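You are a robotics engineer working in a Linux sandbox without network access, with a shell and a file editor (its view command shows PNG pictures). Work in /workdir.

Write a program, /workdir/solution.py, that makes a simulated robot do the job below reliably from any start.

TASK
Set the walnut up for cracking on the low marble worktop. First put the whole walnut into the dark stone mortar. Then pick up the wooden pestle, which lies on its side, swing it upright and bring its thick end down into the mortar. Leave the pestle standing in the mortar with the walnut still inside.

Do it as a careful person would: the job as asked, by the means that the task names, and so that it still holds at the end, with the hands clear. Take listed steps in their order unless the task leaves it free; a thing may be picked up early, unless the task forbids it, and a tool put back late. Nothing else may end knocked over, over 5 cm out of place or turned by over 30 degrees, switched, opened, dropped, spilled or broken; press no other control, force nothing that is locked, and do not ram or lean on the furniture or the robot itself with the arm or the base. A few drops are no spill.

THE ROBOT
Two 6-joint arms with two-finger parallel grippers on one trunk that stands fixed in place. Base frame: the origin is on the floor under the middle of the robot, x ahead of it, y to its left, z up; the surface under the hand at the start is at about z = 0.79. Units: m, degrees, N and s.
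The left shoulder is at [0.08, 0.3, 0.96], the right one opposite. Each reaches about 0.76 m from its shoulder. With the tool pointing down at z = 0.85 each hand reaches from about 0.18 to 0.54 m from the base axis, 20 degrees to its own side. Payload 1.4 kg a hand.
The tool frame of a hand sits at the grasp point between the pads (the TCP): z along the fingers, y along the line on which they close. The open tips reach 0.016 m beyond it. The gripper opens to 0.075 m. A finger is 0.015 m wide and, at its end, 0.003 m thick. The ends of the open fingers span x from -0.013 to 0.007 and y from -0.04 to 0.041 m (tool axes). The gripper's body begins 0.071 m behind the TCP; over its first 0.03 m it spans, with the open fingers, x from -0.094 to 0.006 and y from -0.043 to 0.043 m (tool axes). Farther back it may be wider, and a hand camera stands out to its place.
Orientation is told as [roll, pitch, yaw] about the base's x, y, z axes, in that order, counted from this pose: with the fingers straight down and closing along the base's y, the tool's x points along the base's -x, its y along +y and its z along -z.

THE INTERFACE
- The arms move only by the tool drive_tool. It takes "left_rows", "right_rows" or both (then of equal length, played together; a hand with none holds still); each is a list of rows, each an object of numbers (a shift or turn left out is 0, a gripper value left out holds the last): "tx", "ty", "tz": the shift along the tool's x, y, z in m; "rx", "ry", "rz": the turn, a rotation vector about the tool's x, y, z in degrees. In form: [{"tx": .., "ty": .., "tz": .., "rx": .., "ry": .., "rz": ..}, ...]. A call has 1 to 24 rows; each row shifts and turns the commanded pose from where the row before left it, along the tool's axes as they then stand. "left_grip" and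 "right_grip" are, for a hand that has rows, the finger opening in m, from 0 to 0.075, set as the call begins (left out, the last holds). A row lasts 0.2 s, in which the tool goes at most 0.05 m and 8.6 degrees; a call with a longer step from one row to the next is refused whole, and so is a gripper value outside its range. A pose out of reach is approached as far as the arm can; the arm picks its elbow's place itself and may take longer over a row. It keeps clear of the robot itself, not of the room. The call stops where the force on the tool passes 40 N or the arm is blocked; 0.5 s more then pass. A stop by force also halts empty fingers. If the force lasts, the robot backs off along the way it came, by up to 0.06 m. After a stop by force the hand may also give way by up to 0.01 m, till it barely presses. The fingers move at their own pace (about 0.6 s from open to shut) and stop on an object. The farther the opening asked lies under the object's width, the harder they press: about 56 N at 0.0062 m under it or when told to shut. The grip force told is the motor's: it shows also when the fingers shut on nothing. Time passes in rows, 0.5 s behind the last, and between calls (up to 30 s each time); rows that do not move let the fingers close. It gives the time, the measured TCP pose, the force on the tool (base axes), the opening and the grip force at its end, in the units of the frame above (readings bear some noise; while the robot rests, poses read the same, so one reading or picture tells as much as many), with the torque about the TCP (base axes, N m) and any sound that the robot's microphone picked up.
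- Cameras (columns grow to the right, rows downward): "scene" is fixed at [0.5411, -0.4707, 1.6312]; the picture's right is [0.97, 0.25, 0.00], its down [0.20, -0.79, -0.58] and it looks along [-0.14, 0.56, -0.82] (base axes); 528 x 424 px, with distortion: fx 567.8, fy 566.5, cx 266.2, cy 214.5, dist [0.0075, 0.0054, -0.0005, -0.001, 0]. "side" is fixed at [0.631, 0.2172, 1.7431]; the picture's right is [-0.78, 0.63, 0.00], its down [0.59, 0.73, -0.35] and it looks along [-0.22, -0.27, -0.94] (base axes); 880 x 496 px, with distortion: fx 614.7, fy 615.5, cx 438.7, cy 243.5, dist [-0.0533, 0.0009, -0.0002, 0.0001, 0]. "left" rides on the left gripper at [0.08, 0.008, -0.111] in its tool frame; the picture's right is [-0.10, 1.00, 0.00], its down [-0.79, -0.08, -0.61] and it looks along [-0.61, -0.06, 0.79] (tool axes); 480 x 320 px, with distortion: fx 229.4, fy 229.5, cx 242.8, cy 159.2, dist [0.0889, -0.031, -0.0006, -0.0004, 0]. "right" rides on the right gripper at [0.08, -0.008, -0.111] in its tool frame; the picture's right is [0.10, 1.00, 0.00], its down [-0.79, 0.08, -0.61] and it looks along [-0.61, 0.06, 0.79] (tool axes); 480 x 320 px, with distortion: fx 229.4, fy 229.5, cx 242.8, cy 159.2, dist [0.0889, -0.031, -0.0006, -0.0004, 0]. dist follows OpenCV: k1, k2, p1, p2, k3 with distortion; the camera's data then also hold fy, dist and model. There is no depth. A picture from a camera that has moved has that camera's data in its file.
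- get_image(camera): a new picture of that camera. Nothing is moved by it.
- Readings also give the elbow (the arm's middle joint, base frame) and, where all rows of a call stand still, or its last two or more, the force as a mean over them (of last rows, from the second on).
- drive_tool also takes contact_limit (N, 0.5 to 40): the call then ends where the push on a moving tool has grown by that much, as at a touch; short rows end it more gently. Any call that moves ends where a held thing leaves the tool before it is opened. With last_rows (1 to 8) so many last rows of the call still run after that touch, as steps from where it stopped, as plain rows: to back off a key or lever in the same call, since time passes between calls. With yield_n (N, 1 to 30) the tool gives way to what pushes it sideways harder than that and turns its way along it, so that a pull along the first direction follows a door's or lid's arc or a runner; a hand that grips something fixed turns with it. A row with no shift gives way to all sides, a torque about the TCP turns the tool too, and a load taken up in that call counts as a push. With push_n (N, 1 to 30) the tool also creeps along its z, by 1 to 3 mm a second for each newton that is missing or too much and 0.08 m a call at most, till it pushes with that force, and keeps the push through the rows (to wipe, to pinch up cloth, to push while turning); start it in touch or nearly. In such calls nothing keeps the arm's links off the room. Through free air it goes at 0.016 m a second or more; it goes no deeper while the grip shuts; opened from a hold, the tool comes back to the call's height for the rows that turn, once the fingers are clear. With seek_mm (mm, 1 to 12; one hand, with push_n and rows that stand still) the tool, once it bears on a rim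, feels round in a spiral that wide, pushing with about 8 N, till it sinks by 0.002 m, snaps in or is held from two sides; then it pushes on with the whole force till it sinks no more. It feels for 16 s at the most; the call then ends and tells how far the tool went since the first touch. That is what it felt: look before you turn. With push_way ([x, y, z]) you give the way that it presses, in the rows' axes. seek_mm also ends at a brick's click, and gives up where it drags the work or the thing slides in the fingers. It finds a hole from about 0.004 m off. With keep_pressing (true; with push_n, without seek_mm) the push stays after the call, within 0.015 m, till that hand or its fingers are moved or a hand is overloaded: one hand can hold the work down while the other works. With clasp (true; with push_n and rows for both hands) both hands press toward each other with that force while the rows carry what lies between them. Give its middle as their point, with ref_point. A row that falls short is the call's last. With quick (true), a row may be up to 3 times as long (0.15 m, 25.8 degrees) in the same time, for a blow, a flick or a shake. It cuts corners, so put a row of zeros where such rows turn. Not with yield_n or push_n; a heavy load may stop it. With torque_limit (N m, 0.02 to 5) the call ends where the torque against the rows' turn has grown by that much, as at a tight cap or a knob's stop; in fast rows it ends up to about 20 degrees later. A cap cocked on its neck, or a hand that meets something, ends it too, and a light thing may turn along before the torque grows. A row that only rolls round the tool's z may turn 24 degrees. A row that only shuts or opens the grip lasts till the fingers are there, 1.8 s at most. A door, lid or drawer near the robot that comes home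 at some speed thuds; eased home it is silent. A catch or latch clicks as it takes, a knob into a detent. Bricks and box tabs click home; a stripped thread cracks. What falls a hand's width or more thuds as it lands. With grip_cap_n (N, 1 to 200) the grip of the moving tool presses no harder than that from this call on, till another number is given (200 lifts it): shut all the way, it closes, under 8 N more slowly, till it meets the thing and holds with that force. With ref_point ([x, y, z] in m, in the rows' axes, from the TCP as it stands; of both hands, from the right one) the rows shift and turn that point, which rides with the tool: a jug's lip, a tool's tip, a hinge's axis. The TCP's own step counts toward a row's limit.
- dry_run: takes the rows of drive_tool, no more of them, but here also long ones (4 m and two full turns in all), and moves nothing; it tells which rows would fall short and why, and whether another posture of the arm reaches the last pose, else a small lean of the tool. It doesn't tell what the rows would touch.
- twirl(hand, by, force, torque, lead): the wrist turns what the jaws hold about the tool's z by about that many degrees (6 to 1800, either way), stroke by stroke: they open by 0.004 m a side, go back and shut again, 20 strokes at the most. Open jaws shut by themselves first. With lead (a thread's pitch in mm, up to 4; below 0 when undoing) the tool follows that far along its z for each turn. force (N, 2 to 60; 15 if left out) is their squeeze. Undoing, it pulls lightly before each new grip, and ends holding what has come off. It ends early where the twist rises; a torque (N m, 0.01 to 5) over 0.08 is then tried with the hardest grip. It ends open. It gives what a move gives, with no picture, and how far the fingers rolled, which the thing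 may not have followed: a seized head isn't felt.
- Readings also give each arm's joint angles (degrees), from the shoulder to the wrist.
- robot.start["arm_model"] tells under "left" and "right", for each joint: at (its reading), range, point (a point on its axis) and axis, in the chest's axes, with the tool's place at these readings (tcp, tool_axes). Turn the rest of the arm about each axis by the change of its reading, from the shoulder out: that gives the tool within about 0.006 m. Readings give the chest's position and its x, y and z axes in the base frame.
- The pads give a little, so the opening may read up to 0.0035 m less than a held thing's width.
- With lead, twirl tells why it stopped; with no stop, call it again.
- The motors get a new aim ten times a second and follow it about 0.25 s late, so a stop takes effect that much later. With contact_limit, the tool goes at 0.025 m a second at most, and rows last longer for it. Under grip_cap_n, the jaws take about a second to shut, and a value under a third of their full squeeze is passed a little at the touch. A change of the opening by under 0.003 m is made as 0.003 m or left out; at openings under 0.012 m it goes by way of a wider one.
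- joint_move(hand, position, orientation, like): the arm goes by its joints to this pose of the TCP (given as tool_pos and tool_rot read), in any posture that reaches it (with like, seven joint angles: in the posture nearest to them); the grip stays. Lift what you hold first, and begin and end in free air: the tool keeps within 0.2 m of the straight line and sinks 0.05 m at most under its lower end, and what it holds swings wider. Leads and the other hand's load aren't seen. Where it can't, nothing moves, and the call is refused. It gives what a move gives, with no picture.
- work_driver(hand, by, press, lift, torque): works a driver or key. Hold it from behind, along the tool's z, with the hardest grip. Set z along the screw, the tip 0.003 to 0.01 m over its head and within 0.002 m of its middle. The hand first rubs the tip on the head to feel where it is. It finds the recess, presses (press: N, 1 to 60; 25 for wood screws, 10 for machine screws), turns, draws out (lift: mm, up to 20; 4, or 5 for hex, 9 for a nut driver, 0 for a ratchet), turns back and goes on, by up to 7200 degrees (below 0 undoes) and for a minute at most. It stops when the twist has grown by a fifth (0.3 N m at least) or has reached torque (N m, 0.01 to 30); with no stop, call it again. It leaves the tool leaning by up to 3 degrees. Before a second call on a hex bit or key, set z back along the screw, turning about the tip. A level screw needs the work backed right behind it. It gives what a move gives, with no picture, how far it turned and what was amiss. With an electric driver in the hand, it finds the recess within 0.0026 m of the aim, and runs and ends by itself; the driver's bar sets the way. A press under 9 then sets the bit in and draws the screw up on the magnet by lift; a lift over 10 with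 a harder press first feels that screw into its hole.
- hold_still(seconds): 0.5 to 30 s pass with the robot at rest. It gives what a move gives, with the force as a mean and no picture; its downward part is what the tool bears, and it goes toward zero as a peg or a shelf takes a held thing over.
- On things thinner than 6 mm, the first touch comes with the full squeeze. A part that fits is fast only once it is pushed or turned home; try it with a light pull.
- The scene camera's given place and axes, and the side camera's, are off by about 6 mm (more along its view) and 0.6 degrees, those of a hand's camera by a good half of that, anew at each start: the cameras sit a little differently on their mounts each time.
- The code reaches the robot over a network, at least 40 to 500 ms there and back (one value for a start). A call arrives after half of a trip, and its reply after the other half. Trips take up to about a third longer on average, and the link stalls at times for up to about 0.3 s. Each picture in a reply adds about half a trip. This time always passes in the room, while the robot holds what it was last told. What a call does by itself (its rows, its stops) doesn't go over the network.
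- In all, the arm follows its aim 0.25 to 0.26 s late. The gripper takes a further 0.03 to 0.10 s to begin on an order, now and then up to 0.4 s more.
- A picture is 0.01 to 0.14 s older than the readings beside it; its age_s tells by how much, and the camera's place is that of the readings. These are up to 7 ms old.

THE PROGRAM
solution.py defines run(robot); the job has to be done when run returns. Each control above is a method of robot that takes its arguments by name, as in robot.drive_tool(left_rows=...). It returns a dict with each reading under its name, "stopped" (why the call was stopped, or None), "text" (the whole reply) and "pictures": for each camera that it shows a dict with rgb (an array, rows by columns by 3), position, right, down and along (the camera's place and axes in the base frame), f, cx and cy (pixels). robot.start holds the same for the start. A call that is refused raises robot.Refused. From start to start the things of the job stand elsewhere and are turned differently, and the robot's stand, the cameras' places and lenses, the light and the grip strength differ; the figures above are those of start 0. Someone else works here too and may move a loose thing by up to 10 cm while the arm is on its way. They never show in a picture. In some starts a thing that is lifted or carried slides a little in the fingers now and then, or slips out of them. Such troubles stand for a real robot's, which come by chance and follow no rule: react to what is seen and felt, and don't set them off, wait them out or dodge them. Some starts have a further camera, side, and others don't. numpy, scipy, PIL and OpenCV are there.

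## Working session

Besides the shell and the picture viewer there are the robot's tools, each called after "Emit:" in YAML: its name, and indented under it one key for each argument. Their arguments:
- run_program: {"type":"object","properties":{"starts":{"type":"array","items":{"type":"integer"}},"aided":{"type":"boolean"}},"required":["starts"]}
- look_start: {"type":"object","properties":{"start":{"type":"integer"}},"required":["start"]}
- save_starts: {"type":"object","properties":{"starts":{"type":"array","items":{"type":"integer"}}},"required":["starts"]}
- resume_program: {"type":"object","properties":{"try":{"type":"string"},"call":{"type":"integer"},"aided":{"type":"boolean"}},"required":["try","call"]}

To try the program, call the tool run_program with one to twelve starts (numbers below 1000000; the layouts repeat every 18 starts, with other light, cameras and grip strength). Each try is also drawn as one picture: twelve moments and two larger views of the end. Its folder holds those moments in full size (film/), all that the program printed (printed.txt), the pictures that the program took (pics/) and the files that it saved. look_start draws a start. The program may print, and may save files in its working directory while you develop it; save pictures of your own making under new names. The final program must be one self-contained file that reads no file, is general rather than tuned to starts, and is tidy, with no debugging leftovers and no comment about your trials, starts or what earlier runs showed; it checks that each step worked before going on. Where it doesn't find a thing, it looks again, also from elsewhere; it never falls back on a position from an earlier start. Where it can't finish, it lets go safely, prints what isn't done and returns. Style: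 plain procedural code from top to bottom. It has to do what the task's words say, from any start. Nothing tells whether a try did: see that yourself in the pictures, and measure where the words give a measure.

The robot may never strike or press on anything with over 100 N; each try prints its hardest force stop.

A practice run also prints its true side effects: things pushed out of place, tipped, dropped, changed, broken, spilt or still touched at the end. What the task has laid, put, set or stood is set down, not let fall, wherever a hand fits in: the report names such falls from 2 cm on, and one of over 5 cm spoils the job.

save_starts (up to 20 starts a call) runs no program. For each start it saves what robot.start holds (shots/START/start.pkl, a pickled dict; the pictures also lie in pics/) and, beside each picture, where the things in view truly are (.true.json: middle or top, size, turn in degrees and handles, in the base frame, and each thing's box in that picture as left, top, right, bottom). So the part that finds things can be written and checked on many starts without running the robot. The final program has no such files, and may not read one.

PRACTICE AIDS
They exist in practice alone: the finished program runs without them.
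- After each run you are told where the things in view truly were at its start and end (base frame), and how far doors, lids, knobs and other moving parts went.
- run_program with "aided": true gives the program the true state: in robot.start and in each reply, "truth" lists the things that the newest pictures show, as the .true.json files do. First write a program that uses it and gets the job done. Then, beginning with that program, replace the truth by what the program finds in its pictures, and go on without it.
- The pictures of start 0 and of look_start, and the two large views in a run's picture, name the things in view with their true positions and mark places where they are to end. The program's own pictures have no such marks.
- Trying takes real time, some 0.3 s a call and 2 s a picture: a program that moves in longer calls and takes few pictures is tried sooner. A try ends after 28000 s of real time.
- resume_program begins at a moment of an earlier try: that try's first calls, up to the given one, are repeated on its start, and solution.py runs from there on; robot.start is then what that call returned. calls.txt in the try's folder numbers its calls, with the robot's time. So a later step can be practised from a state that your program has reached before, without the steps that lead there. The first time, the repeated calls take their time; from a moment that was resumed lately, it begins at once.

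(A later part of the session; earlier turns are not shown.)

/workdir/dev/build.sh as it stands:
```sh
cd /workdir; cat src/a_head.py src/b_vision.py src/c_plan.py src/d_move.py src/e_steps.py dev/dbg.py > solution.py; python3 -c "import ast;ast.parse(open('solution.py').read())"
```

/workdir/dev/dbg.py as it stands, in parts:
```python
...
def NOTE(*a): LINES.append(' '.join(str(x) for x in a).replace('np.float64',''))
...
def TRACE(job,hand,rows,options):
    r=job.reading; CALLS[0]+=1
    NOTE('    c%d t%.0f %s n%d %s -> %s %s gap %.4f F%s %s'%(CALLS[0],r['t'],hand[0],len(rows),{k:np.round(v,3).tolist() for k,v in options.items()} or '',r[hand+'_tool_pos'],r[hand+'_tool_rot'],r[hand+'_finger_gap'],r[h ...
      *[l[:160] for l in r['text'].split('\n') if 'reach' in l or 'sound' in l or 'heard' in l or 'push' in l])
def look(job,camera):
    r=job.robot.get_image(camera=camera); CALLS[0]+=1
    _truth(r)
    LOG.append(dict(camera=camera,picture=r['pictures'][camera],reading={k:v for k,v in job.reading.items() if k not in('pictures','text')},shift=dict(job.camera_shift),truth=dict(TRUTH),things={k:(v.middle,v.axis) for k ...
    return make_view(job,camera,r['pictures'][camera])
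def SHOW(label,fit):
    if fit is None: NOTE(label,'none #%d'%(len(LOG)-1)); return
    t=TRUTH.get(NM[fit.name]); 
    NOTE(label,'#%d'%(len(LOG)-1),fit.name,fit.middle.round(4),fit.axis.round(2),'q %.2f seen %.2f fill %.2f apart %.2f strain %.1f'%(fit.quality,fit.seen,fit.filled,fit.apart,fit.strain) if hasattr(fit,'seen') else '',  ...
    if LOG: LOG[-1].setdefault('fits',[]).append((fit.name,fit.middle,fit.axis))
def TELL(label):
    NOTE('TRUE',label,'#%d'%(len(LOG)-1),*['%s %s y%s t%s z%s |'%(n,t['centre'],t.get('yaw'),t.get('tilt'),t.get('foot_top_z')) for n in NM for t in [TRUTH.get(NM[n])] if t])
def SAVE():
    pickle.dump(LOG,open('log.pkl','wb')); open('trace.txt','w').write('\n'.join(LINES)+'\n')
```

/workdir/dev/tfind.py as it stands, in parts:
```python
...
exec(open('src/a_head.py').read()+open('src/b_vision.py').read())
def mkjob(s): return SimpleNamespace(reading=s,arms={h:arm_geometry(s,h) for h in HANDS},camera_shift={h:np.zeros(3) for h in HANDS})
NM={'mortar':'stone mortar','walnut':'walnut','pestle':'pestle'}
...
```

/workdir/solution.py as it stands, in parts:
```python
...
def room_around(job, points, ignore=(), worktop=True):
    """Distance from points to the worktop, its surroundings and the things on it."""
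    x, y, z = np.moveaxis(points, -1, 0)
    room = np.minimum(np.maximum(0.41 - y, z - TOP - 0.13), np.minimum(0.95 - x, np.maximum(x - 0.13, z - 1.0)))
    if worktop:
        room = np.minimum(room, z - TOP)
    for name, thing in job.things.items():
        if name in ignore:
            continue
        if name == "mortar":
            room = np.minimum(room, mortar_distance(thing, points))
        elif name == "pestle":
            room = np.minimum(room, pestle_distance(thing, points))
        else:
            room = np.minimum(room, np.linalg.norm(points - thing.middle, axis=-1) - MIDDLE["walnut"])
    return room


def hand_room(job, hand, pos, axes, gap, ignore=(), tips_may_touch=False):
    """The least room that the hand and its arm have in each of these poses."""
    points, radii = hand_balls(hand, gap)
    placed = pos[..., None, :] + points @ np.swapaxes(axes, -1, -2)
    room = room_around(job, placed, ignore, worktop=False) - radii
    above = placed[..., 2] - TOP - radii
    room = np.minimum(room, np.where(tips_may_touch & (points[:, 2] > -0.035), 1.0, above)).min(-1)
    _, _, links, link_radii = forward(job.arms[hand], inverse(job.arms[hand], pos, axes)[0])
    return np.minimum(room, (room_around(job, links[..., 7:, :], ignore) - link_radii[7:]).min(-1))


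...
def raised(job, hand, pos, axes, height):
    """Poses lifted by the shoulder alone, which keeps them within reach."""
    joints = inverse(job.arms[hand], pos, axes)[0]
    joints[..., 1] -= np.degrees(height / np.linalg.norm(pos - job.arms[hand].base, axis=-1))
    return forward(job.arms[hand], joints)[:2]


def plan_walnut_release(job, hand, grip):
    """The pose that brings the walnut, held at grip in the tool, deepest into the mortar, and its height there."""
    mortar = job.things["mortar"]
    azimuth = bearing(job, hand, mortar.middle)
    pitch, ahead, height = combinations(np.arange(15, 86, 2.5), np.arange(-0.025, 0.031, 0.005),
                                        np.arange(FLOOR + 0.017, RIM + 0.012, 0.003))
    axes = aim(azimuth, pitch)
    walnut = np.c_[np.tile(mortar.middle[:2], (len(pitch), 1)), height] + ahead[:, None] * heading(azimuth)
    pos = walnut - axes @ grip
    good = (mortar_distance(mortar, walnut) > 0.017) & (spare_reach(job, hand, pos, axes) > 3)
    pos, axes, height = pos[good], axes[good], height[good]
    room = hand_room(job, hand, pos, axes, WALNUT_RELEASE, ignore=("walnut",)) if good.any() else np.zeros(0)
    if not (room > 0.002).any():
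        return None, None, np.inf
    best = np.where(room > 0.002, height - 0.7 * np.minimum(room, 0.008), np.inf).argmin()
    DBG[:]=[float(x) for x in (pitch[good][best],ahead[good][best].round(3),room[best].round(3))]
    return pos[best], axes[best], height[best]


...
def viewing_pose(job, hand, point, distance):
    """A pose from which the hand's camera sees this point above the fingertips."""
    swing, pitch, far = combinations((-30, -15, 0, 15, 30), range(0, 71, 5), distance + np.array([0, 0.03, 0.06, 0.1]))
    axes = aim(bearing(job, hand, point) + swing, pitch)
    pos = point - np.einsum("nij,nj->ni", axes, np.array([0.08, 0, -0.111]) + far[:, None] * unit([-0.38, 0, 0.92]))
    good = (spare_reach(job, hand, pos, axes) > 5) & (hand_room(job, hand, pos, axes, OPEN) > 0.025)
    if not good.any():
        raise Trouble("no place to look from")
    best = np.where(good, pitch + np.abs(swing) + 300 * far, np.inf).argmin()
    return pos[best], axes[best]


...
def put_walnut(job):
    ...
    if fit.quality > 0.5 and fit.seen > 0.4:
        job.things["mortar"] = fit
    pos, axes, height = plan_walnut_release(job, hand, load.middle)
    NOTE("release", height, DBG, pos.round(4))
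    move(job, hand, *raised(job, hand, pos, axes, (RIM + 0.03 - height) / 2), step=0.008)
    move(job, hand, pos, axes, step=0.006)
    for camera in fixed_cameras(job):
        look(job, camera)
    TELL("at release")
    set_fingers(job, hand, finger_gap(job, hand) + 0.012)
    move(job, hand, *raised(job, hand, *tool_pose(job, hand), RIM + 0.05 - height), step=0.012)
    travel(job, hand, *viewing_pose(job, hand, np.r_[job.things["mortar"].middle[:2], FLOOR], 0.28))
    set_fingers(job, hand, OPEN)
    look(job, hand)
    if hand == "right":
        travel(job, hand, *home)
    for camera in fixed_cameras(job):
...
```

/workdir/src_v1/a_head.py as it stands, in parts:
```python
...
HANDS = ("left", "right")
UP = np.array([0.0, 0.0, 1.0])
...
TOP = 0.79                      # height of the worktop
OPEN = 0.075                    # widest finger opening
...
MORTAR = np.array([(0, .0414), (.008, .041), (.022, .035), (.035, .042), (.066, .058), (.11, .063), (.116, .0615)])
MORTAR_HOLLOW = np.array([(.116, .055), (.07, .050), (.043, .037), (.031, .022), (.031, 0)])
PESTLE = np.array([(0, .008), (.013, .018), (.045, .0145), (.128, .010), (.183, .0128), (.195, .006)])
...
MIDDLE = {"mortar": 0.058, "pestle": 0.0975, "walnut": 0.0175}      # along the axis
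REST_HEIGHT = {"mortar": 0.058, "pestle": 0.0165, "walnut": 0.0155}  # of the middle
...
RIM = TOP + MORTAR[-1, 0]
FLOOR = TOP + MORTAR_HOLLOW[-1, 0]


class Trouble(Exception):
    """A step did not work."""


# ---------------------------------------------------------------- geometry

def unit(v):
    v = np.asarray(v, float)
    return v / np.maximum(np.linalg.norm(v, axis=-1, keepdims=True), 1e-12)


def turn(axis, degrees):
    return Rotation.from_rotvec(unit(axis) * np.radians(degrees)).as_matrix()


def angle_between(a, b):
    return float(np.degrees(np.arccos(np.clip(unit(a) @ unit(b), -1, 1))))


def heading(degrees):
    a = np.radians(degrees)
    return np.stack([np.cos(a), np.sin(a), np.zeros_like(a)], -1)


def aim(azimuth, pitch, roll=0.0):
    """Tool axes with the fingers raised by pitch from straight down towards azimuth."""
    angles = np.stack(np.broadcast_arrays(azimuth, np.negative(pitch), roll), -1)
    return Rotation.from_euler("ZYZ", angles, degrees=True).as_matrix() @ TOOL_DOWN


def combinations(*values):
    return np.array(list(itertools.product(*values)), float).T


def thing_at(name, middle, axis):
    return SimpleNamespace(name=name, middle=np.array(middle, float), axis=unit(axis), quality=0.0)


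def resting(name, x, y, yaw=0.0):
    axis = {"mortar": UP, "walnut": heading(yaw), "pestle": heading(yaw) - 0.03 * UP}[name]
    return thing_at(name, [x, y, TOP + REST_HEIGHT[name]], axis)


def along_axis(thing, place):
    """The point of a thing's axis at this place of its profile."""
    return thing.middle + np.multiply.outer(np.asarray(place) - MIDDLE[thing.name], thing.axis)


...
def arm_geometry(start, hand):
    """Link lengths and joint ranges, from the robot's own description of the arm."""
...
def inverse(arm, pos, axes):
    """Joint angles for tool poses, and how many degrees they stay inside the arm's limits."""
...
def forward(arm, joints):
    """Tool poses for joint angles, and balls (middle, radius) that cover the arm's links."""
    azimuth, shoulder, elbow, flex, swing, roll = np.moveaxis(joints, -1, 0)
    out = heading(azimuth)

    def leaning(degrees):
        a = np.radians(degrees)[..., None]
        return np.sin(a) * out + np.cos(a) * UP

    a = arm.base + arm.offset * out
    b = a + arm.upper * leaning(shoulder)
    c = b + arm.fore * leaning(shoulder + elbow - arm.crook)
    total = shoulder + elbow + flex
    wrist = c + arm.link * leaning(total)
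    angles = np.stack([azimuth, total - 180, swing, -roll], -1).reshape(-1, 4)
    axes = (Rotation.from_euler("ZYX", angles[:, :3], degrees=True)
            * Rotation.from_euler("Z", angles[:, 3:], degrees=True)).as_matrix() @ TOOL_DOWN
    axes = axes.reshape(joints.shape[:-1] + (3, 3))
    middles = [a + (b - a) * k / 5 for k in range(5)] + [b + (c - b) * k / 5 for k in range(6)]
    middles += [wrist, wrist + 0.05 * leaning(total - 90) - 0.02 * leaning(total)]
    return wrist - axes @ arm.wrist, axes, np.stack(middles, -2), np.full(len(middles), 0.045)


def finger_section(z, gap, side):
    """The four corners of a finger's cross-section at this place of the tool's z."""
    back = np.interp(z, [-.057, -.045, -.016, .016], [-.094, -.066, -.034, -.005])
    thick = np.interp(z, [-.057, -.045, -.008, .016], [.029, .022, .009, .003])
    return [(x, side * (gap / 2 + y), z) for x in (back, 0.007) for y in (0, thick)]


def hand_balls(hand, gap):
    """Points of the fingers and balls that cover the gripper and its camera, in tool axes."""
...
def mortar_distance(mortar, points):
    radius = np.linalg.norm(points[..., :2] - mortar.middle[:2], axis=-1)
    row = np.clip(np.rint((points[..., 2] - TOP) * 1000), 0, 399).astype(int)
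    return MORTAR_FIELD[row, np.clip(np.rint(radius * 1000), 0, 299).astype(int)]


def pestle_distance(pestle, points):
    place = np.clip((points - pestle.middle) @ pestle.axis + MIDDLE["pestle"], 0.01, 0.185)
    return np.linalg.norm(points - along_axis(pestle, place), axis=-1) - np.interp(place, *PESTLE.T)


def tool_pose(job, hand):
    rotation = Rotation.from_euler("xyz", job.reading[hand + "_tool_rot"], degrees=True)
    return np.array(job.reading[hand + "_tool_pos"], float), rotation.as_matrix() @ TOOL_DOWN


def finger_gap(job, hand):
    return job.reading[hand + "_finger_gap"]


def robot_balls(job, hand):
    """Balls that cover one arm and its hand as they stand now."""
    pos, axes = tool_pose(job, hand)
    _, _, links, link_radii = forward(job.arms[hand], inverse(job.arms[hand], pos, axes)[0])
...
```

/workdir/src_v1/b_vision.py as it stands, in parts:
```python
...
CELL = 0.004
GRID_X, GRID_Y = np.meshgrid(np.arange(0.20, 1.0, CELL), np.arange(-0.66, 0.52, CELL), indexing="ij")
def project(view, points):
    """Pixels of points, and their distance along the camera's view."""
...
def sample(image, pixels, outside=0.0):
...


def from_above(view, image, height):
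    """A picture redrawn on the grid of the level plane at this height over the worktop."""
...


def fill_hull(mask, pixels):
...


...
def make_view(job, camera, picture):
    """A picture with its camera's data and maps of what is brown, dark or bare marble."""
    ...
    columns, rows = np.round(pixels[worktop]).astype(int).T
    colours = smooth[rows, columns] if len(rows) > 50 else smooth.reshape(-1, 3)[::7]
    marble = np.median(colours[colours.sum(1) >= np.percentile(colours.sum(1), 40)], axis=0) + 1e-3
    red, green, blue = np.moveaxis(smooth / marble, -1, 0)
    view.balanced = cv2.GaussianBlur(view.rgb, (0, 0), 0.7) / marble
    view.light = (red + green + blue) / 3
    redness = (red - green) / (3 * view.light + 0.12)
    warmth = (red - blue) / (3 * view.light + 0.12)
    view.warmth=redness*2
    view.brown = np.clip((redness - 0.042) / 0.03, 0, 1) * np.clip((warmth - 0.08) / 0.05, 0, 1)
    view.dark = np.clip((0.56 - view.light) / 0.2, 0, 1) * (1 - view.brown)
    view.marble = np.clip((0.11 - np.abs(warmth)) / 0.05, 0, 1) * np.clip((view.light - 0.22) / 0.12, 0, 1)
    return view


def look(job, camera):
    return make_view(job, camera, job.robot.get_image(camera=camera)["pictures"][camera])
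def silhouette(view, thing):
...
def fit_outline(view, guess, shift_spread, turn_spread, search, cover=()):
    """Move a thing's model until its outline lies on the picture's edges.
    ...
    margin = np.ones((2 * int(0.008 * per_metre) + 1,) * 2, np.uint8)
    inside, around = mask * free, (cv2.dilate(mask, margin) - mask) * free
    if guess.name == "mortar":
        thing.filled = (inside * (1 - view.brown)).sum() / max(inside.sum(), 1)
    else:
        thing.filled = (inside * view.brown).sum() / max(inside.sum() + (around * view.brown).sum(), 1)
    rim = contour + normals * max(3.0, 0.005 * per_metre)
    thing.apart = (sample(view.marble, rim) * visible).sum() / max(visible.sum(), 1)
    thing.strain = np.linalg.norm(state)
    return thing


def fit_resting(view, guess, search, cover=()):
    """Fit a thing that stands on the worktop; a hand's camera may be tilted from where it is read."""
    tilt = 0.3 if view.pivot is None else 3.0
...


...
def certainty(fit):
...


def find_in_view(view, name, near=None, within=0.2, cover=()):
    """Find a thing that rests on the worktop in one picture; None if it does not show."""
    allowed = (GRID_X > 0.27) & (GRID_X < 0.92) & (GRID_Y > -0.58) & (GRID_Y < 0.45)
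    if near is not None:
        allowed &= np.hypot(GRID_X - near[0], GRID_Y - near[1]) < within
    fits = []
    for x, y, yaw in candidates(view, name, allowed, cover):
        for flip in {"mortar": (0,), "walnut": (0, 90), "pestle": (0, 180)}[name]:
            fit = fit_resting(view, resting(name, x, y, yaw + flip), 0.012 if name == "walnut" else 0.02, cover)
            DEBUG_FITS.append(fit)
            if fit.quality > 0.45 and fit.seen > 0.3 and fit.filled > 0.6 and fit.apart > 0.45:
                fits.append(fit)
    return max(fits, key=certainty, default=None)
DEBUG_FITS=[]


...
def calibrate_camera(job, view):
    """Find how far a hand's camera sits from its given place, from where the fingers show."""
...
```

View /workdir/dev/a.png

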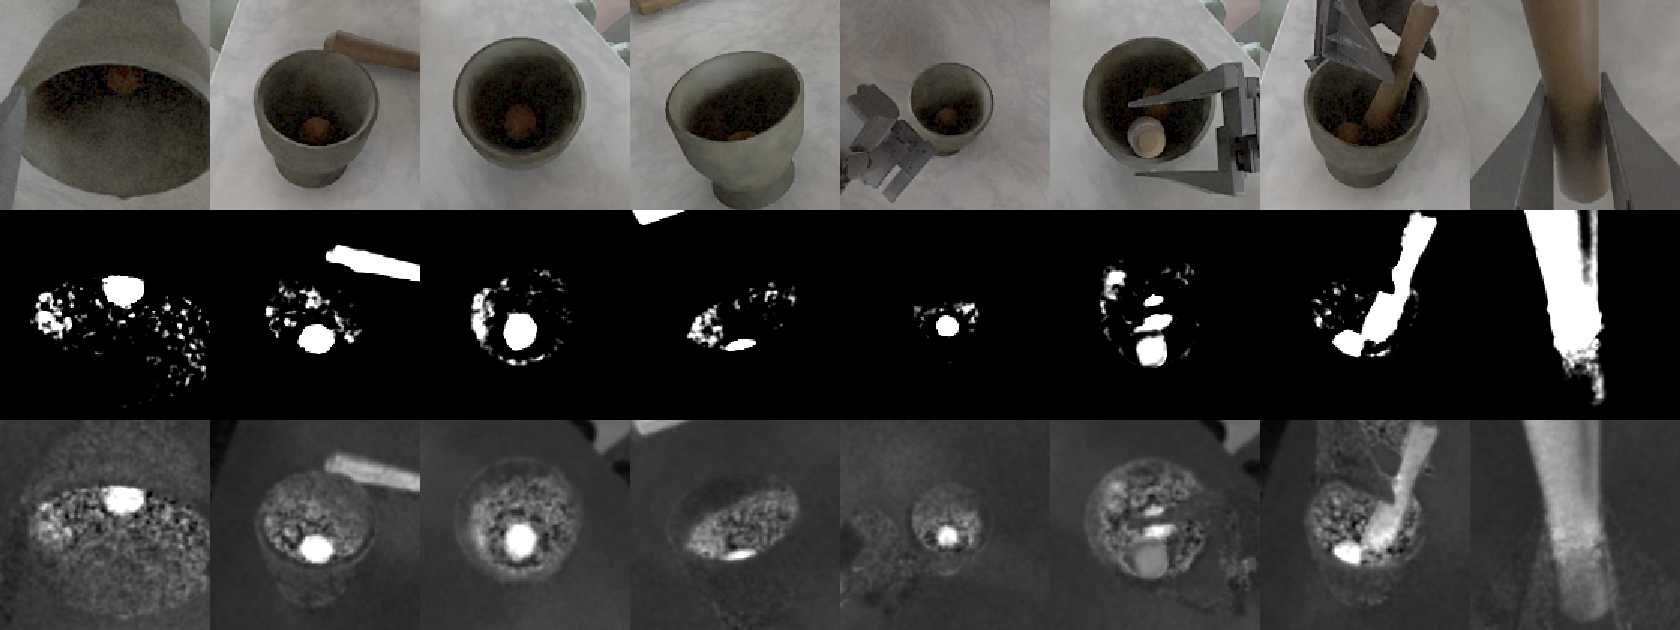

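```bash
cd /workdir && python3 - <<'E'
a=open('src/a_head.py').read()
a=a.replace("MORTAR_HOLLOW = np.array([(.116, .055), (.07, .050), (.043, .037), (.031, .022), (.031, 0)])","MORTAR_HOLLOW = np.array([(.116, .055), (.07, .050), (.045, .036), (.0305, .026), (.0305, 0)])")
a=a.replace('''FLOOR = TOP + MORTAR_HOLLOW[-1, 0]
''','''FLOOR = TOP + MORTAR_HOLLOW[-1, 0]
WAIST = 0.128                   # the pestle's thinnest place

PAD = np.array([-0.001, 0.0, 0.006])            # between the pads, in tool axes
OPENING = {"walnut": 0.065, "pestle": 0.06}
GRIP = 30
# The pestle's way into the mortar: how far its foot is off the middle, how high over the floor, and its lean.
OVER, ENTERED, AT_WALL, DOWN, LEANED = (0.018, 0.115, 0), (0.02, 0.07, 0), (0.028, 0.04, 0), (0.017, 0, 0), (0.017, 0, 17)
''')
a=a.replace('''def thing_at(name, middle, axis):
    return SimpleNamespace(name=name, middle=np.array(middle, float), axis=unit(axis), quality=0.0)
''','''def thing_at(name, middle, axis):
    return SimpleNamespace(name=name, middle=np.array(middle, float), axis=unit(axis), in_mortar=False, sightings={},
                           quality=0.0, seen=0.0, filled=0.0, apart=0.0)


def in_tool(thing, pos, axes):
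    return thing_at(thing.name, axes.T @ (thing.middle - pos), axes.T @ thing.axis)


def in_room(load, pos, axes):
    return thing_at(load.name, pos + axes @ load.middle, axes @ load.axis)
''')
a=a.replace('''def combinations(''','''def leaning(degrees, towards):
    """The upward direction, tipped by so many degrees towards a level direction."""
    a = np.radians(degrees)[..., None]
    return np.cos(a) * UP + np.sin(a) * towards


def combinations(''')
a=a.replace('''    out = heading(azimuth)

    def leaning(degrees):
        a = np.radians(degrees)[..., None]
        return np.sin(a) * out + np.cos(a) * UP

    a = arm.base + arm.offset * out
    b = a + arm.upper * leaning(shoulder)
    c = b + arm.fore * leaning(shoulder + elbow - arm.crook)
    total = shoulder + elbow + flex
    wrist = c + arm.link * leaning(total)
''','''    out = heading(azimuth)
    a = arm.base + arm.offset * out
    b = a + arm.upper * leaning(shoulder, out)
    c = b + arm.fore * leaning(shoulder + elbow - arm.crook, out)
    total = shoulder + elbow + flex
    wrist = c + arm.link * leaning(total, out)
''').replace("0.05 * leaning(total - 90) - 0.02 * leaning(total)]","0.05 * leaning(total - 90, out) - 0.02 * leaning(total, out)]")
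a=a.replace('''def finger_gap(''','''def other(hand):
    return HANDS[hand == "left"]


def finger_gap(''')
open('src/a_head.py','w').write(a)

b=open('src/b_vision.py').read()
b=b.replace('''    view.warmth=redness*2
''','''    view.red = np.clip((redness - 0.10) / 0.04, 0, 1)
''')
b=b.replace('''    view.marble = np.clip((0.11 - np.abs(warmth)) / 0.05, 0, 1) * np.clip((view.light - 0.22) / 0.12, 0, 1)
    return view
''','''    view.marble = np.clip((0.11 - np.abs(warmth)) / 0.05, 0, 1) * np.clip((view.light - 0.22) / 0.12, 0, 1)
    if camera not in HANDS:
        job.bare |= from_above(view, view.marble * view.free, 0.0) > 0.7
    return view
''')
b=b.replace('''    thing.strain = np.linalg.norm(state)
''','''    thing.strain = np.linalg.norm(state)  #dev
''')
b=b.replace('''            DEBUG_FITS.append(fit)
''','''            DEBUG_FITS.append(fit)  #dev
''').replace("DEBUG_FITS=[]\n",'''DEBUG_FITS=[]  #dev


def find_walnut_in_mortar(view, mortar, cover=()):
    """The walnut on the mortar's floor, seen through its opening; None if it does not show."""
    tilt = Rotation.align_vectors([mortar.axis], [UP])[0]
    opening = np.zeros(view.free.shape, np.uint8)
    ring = along_axis(mortar, MORTAR[-1, 0]) + tilt.apply(0.053 * heading(np.arange(0, 360, 10)))
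    fill_hull(opening, project(view, ring)[0])
    for thing in cover:
        opening[cv2.dilate(silhouette(view, thing), np.ones((5, 5), np.uint8)) > 0] = 0
    rows, columns = np.nonzero(opening * view.free)
    x, y = combinations(*[np.arange(-0.021, 0.022, 0.003)] * 2)
    shifts = np.c_[x, y, np.zeros_like(x)][np.hypot(x, y) < 0.022]
    pixels, depth = project(view, along_axis(mortar, FLOOR - TOP + REST_HEIGHT["walnut"]) + shifts)
    radius = 0.016 * view.f / depth
    disc = np.hypot(columns - pixels[:, :1], rows - pixels[:, 1:]) < radius[:, None]
    red = view.red[rows, columns]
    shared = disc @ red
    overlap = shared / np.maximum(disc.sum(1) + red.sum() - shared, 1)
    best = overlap.argmax()
    walnut = thing_at("walnut", shifts[best], heading(0.0))
    walnut.quality, walnut.seen = overlap[best], shared[best] / (np.pi * radius[best] ** 2)
    return walnut if walnut.quality > 0.35 and walnut.seen > 0.08 else None


def find_pestle_in_mortar(views, mortar):
    """The pestle as it stands in the mortar, by its part above the rim; None if it does not show."""
    side, lean, aside = combinations(range(0, 360, 6), range(2, 60, 3), (-0.012, 0, 0.012))
    axis = leaning(lean, heading(side))
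    height = np.interp(lean, (38, 58), (FLOOR, FLOOR + 0.04))
    ahead = np.minimum(0.055 - 0.012 / axis[:, 2] - (RIM - height) * np.tan(np.radians(lean)), 0.02)
    foot = ahead[:, None] * heading(side) + aside[:, None] * heading(side + 90) + (height - mortar.middle[2])[:, None] * UP
    evidence, weight = np.zeros(len(foot)), np.zeros(len(foot))
    for view in views:
        line = mortar.sightings.get(view.camera, mortar).middle + foot[:, None] + np.linspace(0.11, 0.187, 8)[:, None] * axis[:, None]
        ray = unit(line[:, -1] - view.position)
        across = unit(np.cross(axis, ray))[:, None]
        beyond = line[:, -1:] + 0.008 * axis[:, None] + 0.014 * np.cross(ray[:, None], across)
        halo = np.concatenate([line[:, 2::2] + 0.021 * across, line[:, 2::2] - 0.021 * across, beyond, beyond], 1)
        core, halo = (project(view, points)[0] for points in (np.concatenate([line + 0.005 * across, line - 0.005 * across], 1), halo))
        brown = cv2.GaussianBlur(view.brown, (0, 0), 1.0) * view.free
        evidence += sample(brown, core).mean(1) - 0.7 * sample(brown, halo).mean(1)
        weight += sample(view.free, core).mean(1)
    score = evidence / np.maximum(weight, 0.7)
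    best = score.argmax()
    pestle = thing_at("pestle", mortar.middle + foot[best] + MIDDLE["pestle"] * axis[best], axis[best])
    pestle.quality, pestle.in_mortar = score[best], True
    SHOW("standing?", pestle)  #dev
    return pestle if pestle.quality > 0.5 else None
''')
open('src/b_vision.py','w').write(b)
E
cat > src/c_plan.py <<'E'


# ---------------------------------------------------------------- choosing poses

def room_around(job, points, ignore=(), worktop=True):
    """Distance from points to the worktop, its surroundings and the things on it."""
    x, y, z = np.moveaxis(points, -1, 0)
    room = np.minimum(np.maximum(0.41 - y, z - TOP - 0.13), np.minimum(0.95 - x, np.maximum(x - 0.13, z - 1.0)))
    if worktop:
        room = np.minimum(room, z - TOP)
    for name, thing in job.things.items():
        if name in ignore:
            continue
        if name == "mortar":
            room = np.minimum(room, mortar_distance(thing, points))
        elif name == "pestle":
            room = np.minimum(room, pestle_distance(thing, points))
        else:
            room = np.minimum(room, np.linalg.norm(points - thing.middle, axis=-1) - MIDDLE["walnut"])
    return room


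def hand_room(job, hand, pos, axes, gap, ignore=(), tips_may_touch=False):
    """The least room that the hand and its arm have in each of these poses."""
    points, radii = hand_balls(hand, gap)
    placed = pos[..., None, :] + points @ np.swapaxes(axes, -1, -2)
    room = room_around(job, placed, ignore, worktop=False) - radii
    above = placed[..., 2] - TOP - radii
    room = np.minimum(room, np.where(tips_may_touch & (points[:, 2] > -0.035), 1.0, above)).min(-1)
    _, _, links, link_radii = forward(job.arms[hand], inverse(job.arms[hand], pos, axes)[0])
    room = np.minimum(room, (room_around(job, links[..., 7:, :], ignore) - link_radii[7:]).min(-1))
    idle, idle_radii = robot_balls(job, other(hand))
    mine = np.concatenate([links, placed[..., ::3, :]], -2)
    apart = cKDTree(idle).query(mine)
    return np.minimum(room, (apart[0] - idle_radii[apart[1]] - np.r_[link_radii, radii[::3]]).min(-1) - 0.015)


def spare_reach(job, hand, pos, axes):
    return inverse(job.arms[hand], pos, axes)[1]


def bearing(job, hand, point):
    x, y = (point - job.arms[hand].base)[:2]
    return np.degrees(np.arctan2(y, x))


def raised(job, hand, pos, axes, height):
    """Poses lifted by the shoulder alone, which keeps them within reach."""
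    joints = inverse(job.arms[hand], pos, axes)[0]
    joints[..., 1] -= np.degrees(height / np.linalg.norm(pos - job.arms[hand].base, axis=-1))
    return forward(job.arms[hand], joints)[:2]


def plan_view(job, hand, point, distance, steepness=90):
    """A pose above the mortar's height from which the hand's camera sees this point, at most so far off the vertical."""
    rolls, sideways = ((0,), (0,)) if steepness == 90 else ((0, -60, 60, -105, 105), (0, -0.45, 0.45))
    swing, pitch, far, roll, side = combinations((-30, -15, 0, 15, 30), range(0, 71, 5), distance + np.array([0, 0.03, 0.06, 0.1]), rolls, sideways)
    axes = aim(bearing(job, hand, point) + swing, pitch, roll)
    ray = np.einsum("nij,nj->ni", axes, unit(np.c_[np.full_like(side, -0.38), side, np.full_like(side, 0.92)]))
    pos = point - far[:, None] * ray - axes @ [0.08, 0, -0.111]
    cost = pitch + np.abs(swing) + np.abs(roll) / 2 + 20 * np.abs(side) + 300 * far
    good = (spare_reach(job, hand, pos, axes) > 6) & (pos[:, 2] > RIM + 0.03) & (-ray[:, 2] > np.cos(np.radians(steepness)))
    pos, axes, cost = pos[good], axes[good], cost[good]
    good = hand_room(job, hand, pos, axes, OPEN) > 0.025
    if not good.any():
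        raise Trouble("the %s hand finds no place to look from" % hand)
    best = np.where(good, cost, np.inf).argmin()
    return pos[best], axes[best]


def grasp_position(point, axes):
    """Where the tool goes to take this point of a thing between its pads, the tips clear of the worktop."""
    tips = np.array(finger_section(0.015, 0.05, 1) + finger_section(0.015, 0.05, -1))
    pos = point - axes @ PAD
    lowest = pos[..., 2] + (tips @ np.swapaxes(axes, -1, -2))[..., 2].min(-1)
    short = np.maximum(point[..., 2] - 0.0125 - lowest, 0) * (point[..., 2] < TOP + 0.04)
    return pos - (short / np.maximum(-axes[..., 2, 2], 0.5))[..., None] * axes[..., 2]


def approach_way(axes):
    """The way along which the open hand backs off from a grasp: rearwards and up, between its fingers' planes."""
    return unit(UP - axes[..., 1] * axes[..., 2:, 1] - axes[..., 2])


def rate_grasps(job, hand, name, points, axes):
    """Score grasps by their reach and their room on the way in; those that are not possible get minus infinity."""
    pos = grasp_position(points, axes)
    spare, room = np.inf, np.inf
    for back in (0.0, 0.025, 0.05):
        there = pos + back * approach_way(axes)
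        spare = np.minimum(spare, spare_reach(job, hand, there, axes))
        room = np.minimum(room, hand_room(job, hand, there, axes, OPENING[name], ignore=(name,), tips_may_touch=True))
    return np.where((spare > 3) & (room > 0.004), np.minimum(spare, 12) / 12 + np.minimum(room, 0.025) / 0.012, -np.inf)


def plan_walnut_grasp(job, hand):
    """The best grasp of the walnut, as (score, place on the walnut, tool axes)."""
    walnut = job.things["walnut"]
    swing, pitch, roll = combinations(range(-90, 91, 15), range(0, 61, 5), range(-90, 91, 15))
    axes = aim(bearing(job, hand, walnut.middle) + swing, pitch, roll)
    axes = axes[(np.abs(axes[:, 2, 1]) < 0.14) & (axes[:, 2, 0] < 0.3)]
    score = rate_grasps(job, hand, "walnut", walnut.middle, axes)
    twist = np.abs(inverse(job.arms[hand], walnut.middle, axes)[0][:, 4:]).sum(-1)
    score -= 2.0 * (1 + axes[:, 2, 2]) + 3 * np.abs(axes[:, 2, 1]) + twist / 300 + 0.2 * np.abs(axes[:, :, 1] @ walnut.axis)
    return score.max(), MIDDLE["walnut"], axes[score.argmax()]


def plan_walnut_release(job, hand, grip):
    """The pose that brings the walnut, held at grip in the tool, deepest into the mortar, and its height there."""
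    mortar = job.things["mortar"]
    azimuth = bearing(job, hand, mortar.middle)
    pitch, ahead, height = combinations(range(15, 86, 5), np.arange(-0.025, 0.021, 0.005), np.arange(FLOOR + 0.02, RIM + 0.025, 0.004))
    axes = aim(azimuth, pitch)
    walnut = np.c_[np.tile(mortar.middle[:2], (len(pitch), 1)), height] + ahead[:, None] * heading(azimuth)
    pos = walnut - axes @ grip
    room = hand_room(job, hand, pos, axes, 0.042)
    good = (mortar_distance(mortar, walnut) > 0.02) & (spare_reach(job, hand, pos, axes) > 3) & (room > 0.006)
    best = np.where(good, height - 0.7 * np.minimum(room, 0.012) + 0.1 * np.abs(ahead), np.inf).argmin()
    DBG[:] = [float(x) for x in (pitch[best], ahead[best].round(3), room[best].round(3))]  #dev
    return pos[best], axes[best], height[best] if good.any() else np.inf


def holding(load, foot, axis, fingers):
    """Tool poses that hold a load with its lower end at foot and along axis, the fingers pointing as near as may be."""
    ahead = unit(UP - load.axis * load.axis[2])
    own = np.stack([load.axis, ahead, np.cross(load.axis, ahead)], -1)
    fingers = unit(fingers - axis * (fingers * axis).sum(-1, keepdims=True))
    axis = np.broadcast_to(axis, fingers.shape)
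    axes = np.stack([axis, fingers, np.cross(axis, fingers)], -1) @ own.T
    return foot - axes @ along_axis(load, 0.0), axes


def pestle_in_hand(place, tilt):
    """The pestle in tool axes, held at this place with the fingers tilted towards its thin end."""
    axis = leaning(90.0 - tilt, heading(180.0))
    return thing_at("pestle", PAD - (place - MIDDLE["pestle"]) * axis, axis)


def stand_pose(job, load, azimuth, side, stage):
    """The tool's pose at a stage of the pestle's way in, the fingers towards azimuth and the foot towards side."""
    offset, height, lean = stage
    foot = np.r_[job.things["mortar"].middle[:2], FLOOR + height] + offset * heading(side)
    return holding(load, foot, leaning(lean, heading(side)), heading(azimuth))


def plan_stand(job, hand, load, avoid=np.zeros(3)):
    """How best to stand the held pestle in the mortar, its foot away from avoid: (score, azimuth, side)."""
    towards = bearing(job, hand, job.things["mortar"].middle)
    swing, side = combinations(range(-60, 61, 15), range(-180, 180, 30))
    poses = [stand_pose(job, load, towards + swing, towards + side, stage) for stage in (OVER, AT_WALL, DOWN, LEANED)]
    pos, axes = poses[-1]
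    spare, room = np.inf, np.inf
    for pos, axes in poses + [(pos + 0.06 * approach_way(axes), axes)]:
        spare = np.minimum(spare, spare_reach(job, hand, pos, axes))
        room = np.minimum(room, hand_room(job, hand, pos, axes, 0.05, ignore=("pestle", "walnut")))
    score = np.minimum(spare, 20) / 16 + np.minimum(room, 0.025) / 0.012 - np.abs(swing) / 150 - heading(towards + side) @ avoid
    score = np.where((spare > 3) & (room > 0.004), score + 0.2 * np.abs(heading(side - swing)[:, 1]), -np.inf)
    best = score.argmax()
    DBG[:] = [float(x) for x in (swing[best], side[best], spare[best].round(), room[best].round(3))]  #dev
    return score[best], towards + swing[best], towards + side[best]


def pestle_grasps(job, hand, places):
    """The possible grasps of the pestle, the best first, as (score, place on the pestle, tool axes)."""
    pestle = job.things["pestle"]
    if pestle.in_mortar:
        place, tilt, swing = combinations(places, range(-30, 31, 10), range(-60, 61, 20))
        fingers = heading(bearing(job, hand, pestle.middle) + swing)
        axes = np.array([holding(pestle_in_hand(*hold), pestle.middle, pestle.axis, way)[1] for *hold, way in zip(place, tilt, fingers)])
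    else:
        place, flip, tilt = combinations(places, (0, 180), range(-10, 51, 5))
        axes = aim(np.degrees(np.arctan2(pestle.axis[1], pestle.axis[0])) + flip, tilt)
    score = rate_grasps(job, hand, "pestle", along_axis(pestle, place), axes) - np.abs(tilt) / 60
    return [(score[k], place[k], axes[k]) for k in np.argsort(-score) if score[k] > -np.inf]


def plan_pestle_grasp(job, hand):
    """The grasp from which the pestle is best stood in the mortar, as (score, place on the pestle, tool axes)."""
    pestle, best = job.things["pestle"], (-np.inf, None, None)
    for score, place, axes in pestle_grasps(job, hand, (0.14, 0.16) if pestle.in_mortar else (WAIST, 0.14))[:16]:
        load = in_tool(pestle, grasp_position(along_axis(pestle, place), axes), axes)
        score += plan_stand(job, hand, load)[0] - 15 * (place - WAIST)
        if score > best[0]:
            best = (score, place, axes)
    return best


def plan_rest(job, hand, load, taker):
    """The tool's pose for laying its load on bare worktop, where the taker can grasp it from straight above."""
    x, y, yaw = combinations(np.arange(0.42, 0.59, 0.02), np.arange(-0.22, 0.35, 0.02), range(-180, 180, 15))
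    place = WAIST if load.name == "pestle" else MIDDLE["walnut"]
    point = np.c_[x, y, np.full_like(x, TOP + 0.0155)]
    axis = unit(heading(yaw) - 0.03 * UP)
    line = point[:, None] + (np.linspace(0, 2 * MIDDLE[load.name], 8) - place)[:, None] * axis[:, None]
    pos, axes = holding(load, line[:, 0], axis, -UP)
    good = (line[..., 0].min(1) > 0.40) & (room_around(job, line, worktop=False).min(1) > 0.05)
    good &= (spare_reach(job, hand, pos, axes) > 3) & (spare_reach(job, taker, point, aim(yaw, 20)) > 3)
    point, yaw, line, pos, axes = point[good], yaw[good], line[good], pos[good], axes[good]
    bare = cv2.blur(job.bare.astype(np.float32), (21, 21))
    cells = (line[..., 1::-1] - [GRID_Y[0, 0], GRID_X[0, 0]]) / CELL
    again = np.max([rate_grasps(job, taker, load.name, point, aim(yaw, tilt)) - (tilt + 5) / 20 for tilt in (-5, 3, 20)], 0)
    here, here_axes = tool_pose(job, hand)
    score = rate_grasps(job, hand, load.name, pos + axes @ PAD, axes) + again + 2 * sample(bare, cells).min(1)
    score -= 2 * np.linalg.norm(pos - here, axis=-1) + 0.3 * (1 - axes[:, :, 1] @ here_axes[:, 1])
    if not np.isfinite(score).any():
        raise Trouble("there is no free place for the %s" % load.name)
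    best = score.argmax()
    DBG[:] = [point[best].round(2).tolist(), float(yaw[best]), again[best].round(2), sample(bare, cells).min(1)[best].round(2)]  #dev
    return pos[best], axes[best]
DBG = []  #dev
E
cat > src/d_move.py <<'E'


# ---------------------------------------------------------------- moving

def rows_through(pos, axes, poses, step, swing):
    """Rows that lead the tool from a pose through the given poses."""
    rows = []
    for next_pos, next_axes in poses:
        rotation = Rotation.from_matrix(axes.T @ next_axes).as_rotvec(degrees=True)
        count = int(max(1, np.ceil(np.linalg.norm(next_pos - pos) / step), np.ceil(np.linalg.norm(rotation) / swing)))
        for _ in range(count):
            values = np.r_[axes.T @ (next_pos - pos) / count, rotation / count]
            rows.append(dict(zip(("tx", "ty", "tz", "rx", "ry", "rz"), map(float, values))))
            axes = axes @ Rotation.from_rotvec(rotation / count, degrees=True).as_matrix()
        pos = next_pos
    return rows


def drive(job, hand, rows, **options):
    """Play rows with one hand, and check that nothing stopped it and that it still has its load."""
    for first in range(0, len(rows), 24):
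        job.reading = job.robot.drive_tool(**{hand + "_rows": rows[first:first + 24]}, **options)
        TRACE(job, hand, rows[first:first + 24], options)  #dev
        if hand in job.loads and finger_gap(job, hand) < 0.012:
            raise Trouble("the %s slipped out of the %s hand" % (job.loads.pop(hand).name, hand))
        if job.reading["stopped"]:
            raise Trouble("the %s hand was stopped (%s)" % (hand, job.reading["stopped"]))


def move(job, hand, pos, axes, step=0.01):
    """Move the tool straight to a pose."""
    drive(job, hand, rows_through(*tool_pose(job, hand), [(pos, axes)], step, 4.0))


def settle(job, hand, pos, axes, within):
    """Make up for what the soft joints have left undone of a move in free air."""
    for _ in range(2):
        here, here_axes = tool_pose(job, hand)
        if np.linalg.norm(here - pos) > within or Rotation.from_matrix(here_axes.T @ axes).magnitude() > 0.05:
            move(job, hand, pos, axes)


def press_down(job, hand, rows, shift=np.zeros(3)):
    """Sink until the load bears lightly on something, and slide it by shift meanwhile."""
    pos, axes = tool_pose(job, hand)
    slide = rows_through(pos, axes, [(pos + shift, axes)], 0.0015, 1.0)
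    drive(job, hand, slide + [{}] * (rows - len(slide)), push_n=3, push_way=list(map(float, axes.T @ -UP)))


def set_fingers(job, hand, gap, force=200):
    drive(job, hand, [{}] * 4, **{hand + "_grip": float(np.clip(gap, 0, OPEN))}, grip_cap_n=force)


def path_room(job, hand, joints):
    """At each point of a path, the room that the hand, its arm and its load have, and their height over the worktop."""
    pos, axes, _, _ = forward(job.arms[hand], joints)
    room = hand_room(job, hand, pos, axes, finger_gap(job, hand))
    points, radii = hand_balls(hand, finger_gap(job, hand))
    if hand in job.loads:
        load = job.loads[hand]
        line = along_axis(load, np.linspace(0.015, 2 * MIDDLE[load.name] - 0.015, 9))
        room = np.minimum(room, (room_around(job, pos[:, None] + line @ np.swapaxes(axes, 1, 2)) - 0.018).min(-1))
        points, radii = np.vstack([points, line]), np.r_[radii, np.full(len(line), 0.018)]
    return room, pos[:, 2] + (axes[:, 2] @ points.T - radii).min(-1) - TOP


def travel(job, hand, pos, axes):
    """Go to a pose by way of the joints, over whatever stands between."""
    arm = job.arms[hand]
    here, here_axes = tool_pose(job, hand)
    start, goal = inverse(arm, here, here_axes)[0], inverse(arm, pos, axes)[0]
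    start[1:] = np.clip(start[1:], arm.ranges[:, 0] + 2, arm.ranges[:, 1] - 2)
    end_room, end_height = path_room(job, hand, np.array([start, goal]))
    options = []
    for lifts in sorted(itertools.product((0, 4, 9, 16, 26), repeat=2), key=sum):
        corners = [start, start - [0, lifts[0], 0, 0, 0, 0], goal - [0, lifts[1], 0, 0, 0, 0], goal]
        path = [start]
        for a, b in zip(corners[:-1], corners[1:]):
            count = int(np.ceil(np.max(np.abs(b - a) / [3, 3, 4, 5, 5, 6])))
            path += [a + (b - a) * (k + 1) / count for k in range(count)]
        places, turns, _, _ = forward(arm, np.array(path))
        room, height = path_room(job, hand, np.array(path))
        away = np.linalg.norm(places[:, None] - [here, pos], axis=-1)
        tight = np.max(np.minimum((end_room + 0.15 * away).min(1), 0.03) - 0.004 - room)
        low = np.max(np.minimum((end_height + 0.4 * away).min(1), RIM + 0.015 - TOP) - 0.01 - height)
        options.append((max(tight, 0) + 0.2 * max(low, 0), tight, list(zip(places[1:], turns[1:]))))
        if options[-1][0] == 0:
            break
    _, tight, poses = min(options, key=lambda option: option[0])
    NOTE("  travel", len(options), round(tight, 3), end_room.round(3))  #dev
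    if tight > 0.02:
        raise Trouble("there is no free way for the %s hand" % hand)
    drive(job, hand, rows_through(here, here_axes, poses, 0.045, 8.0))
    settle(job, hand, pos, axes, within=0.012)


def park(job, hand):
    """Take a hand out of the way and out of the cameras' view of the work."""
    pos, axes = job.homes[hand]
    if np.linalg.norm(tool_pose(job, hand)[0] - pos) > 0.1:
        travel(job, hand, *raised(job, hand, pos, axes, 0.06))
E
cat > src/e_steps.py <<'E'


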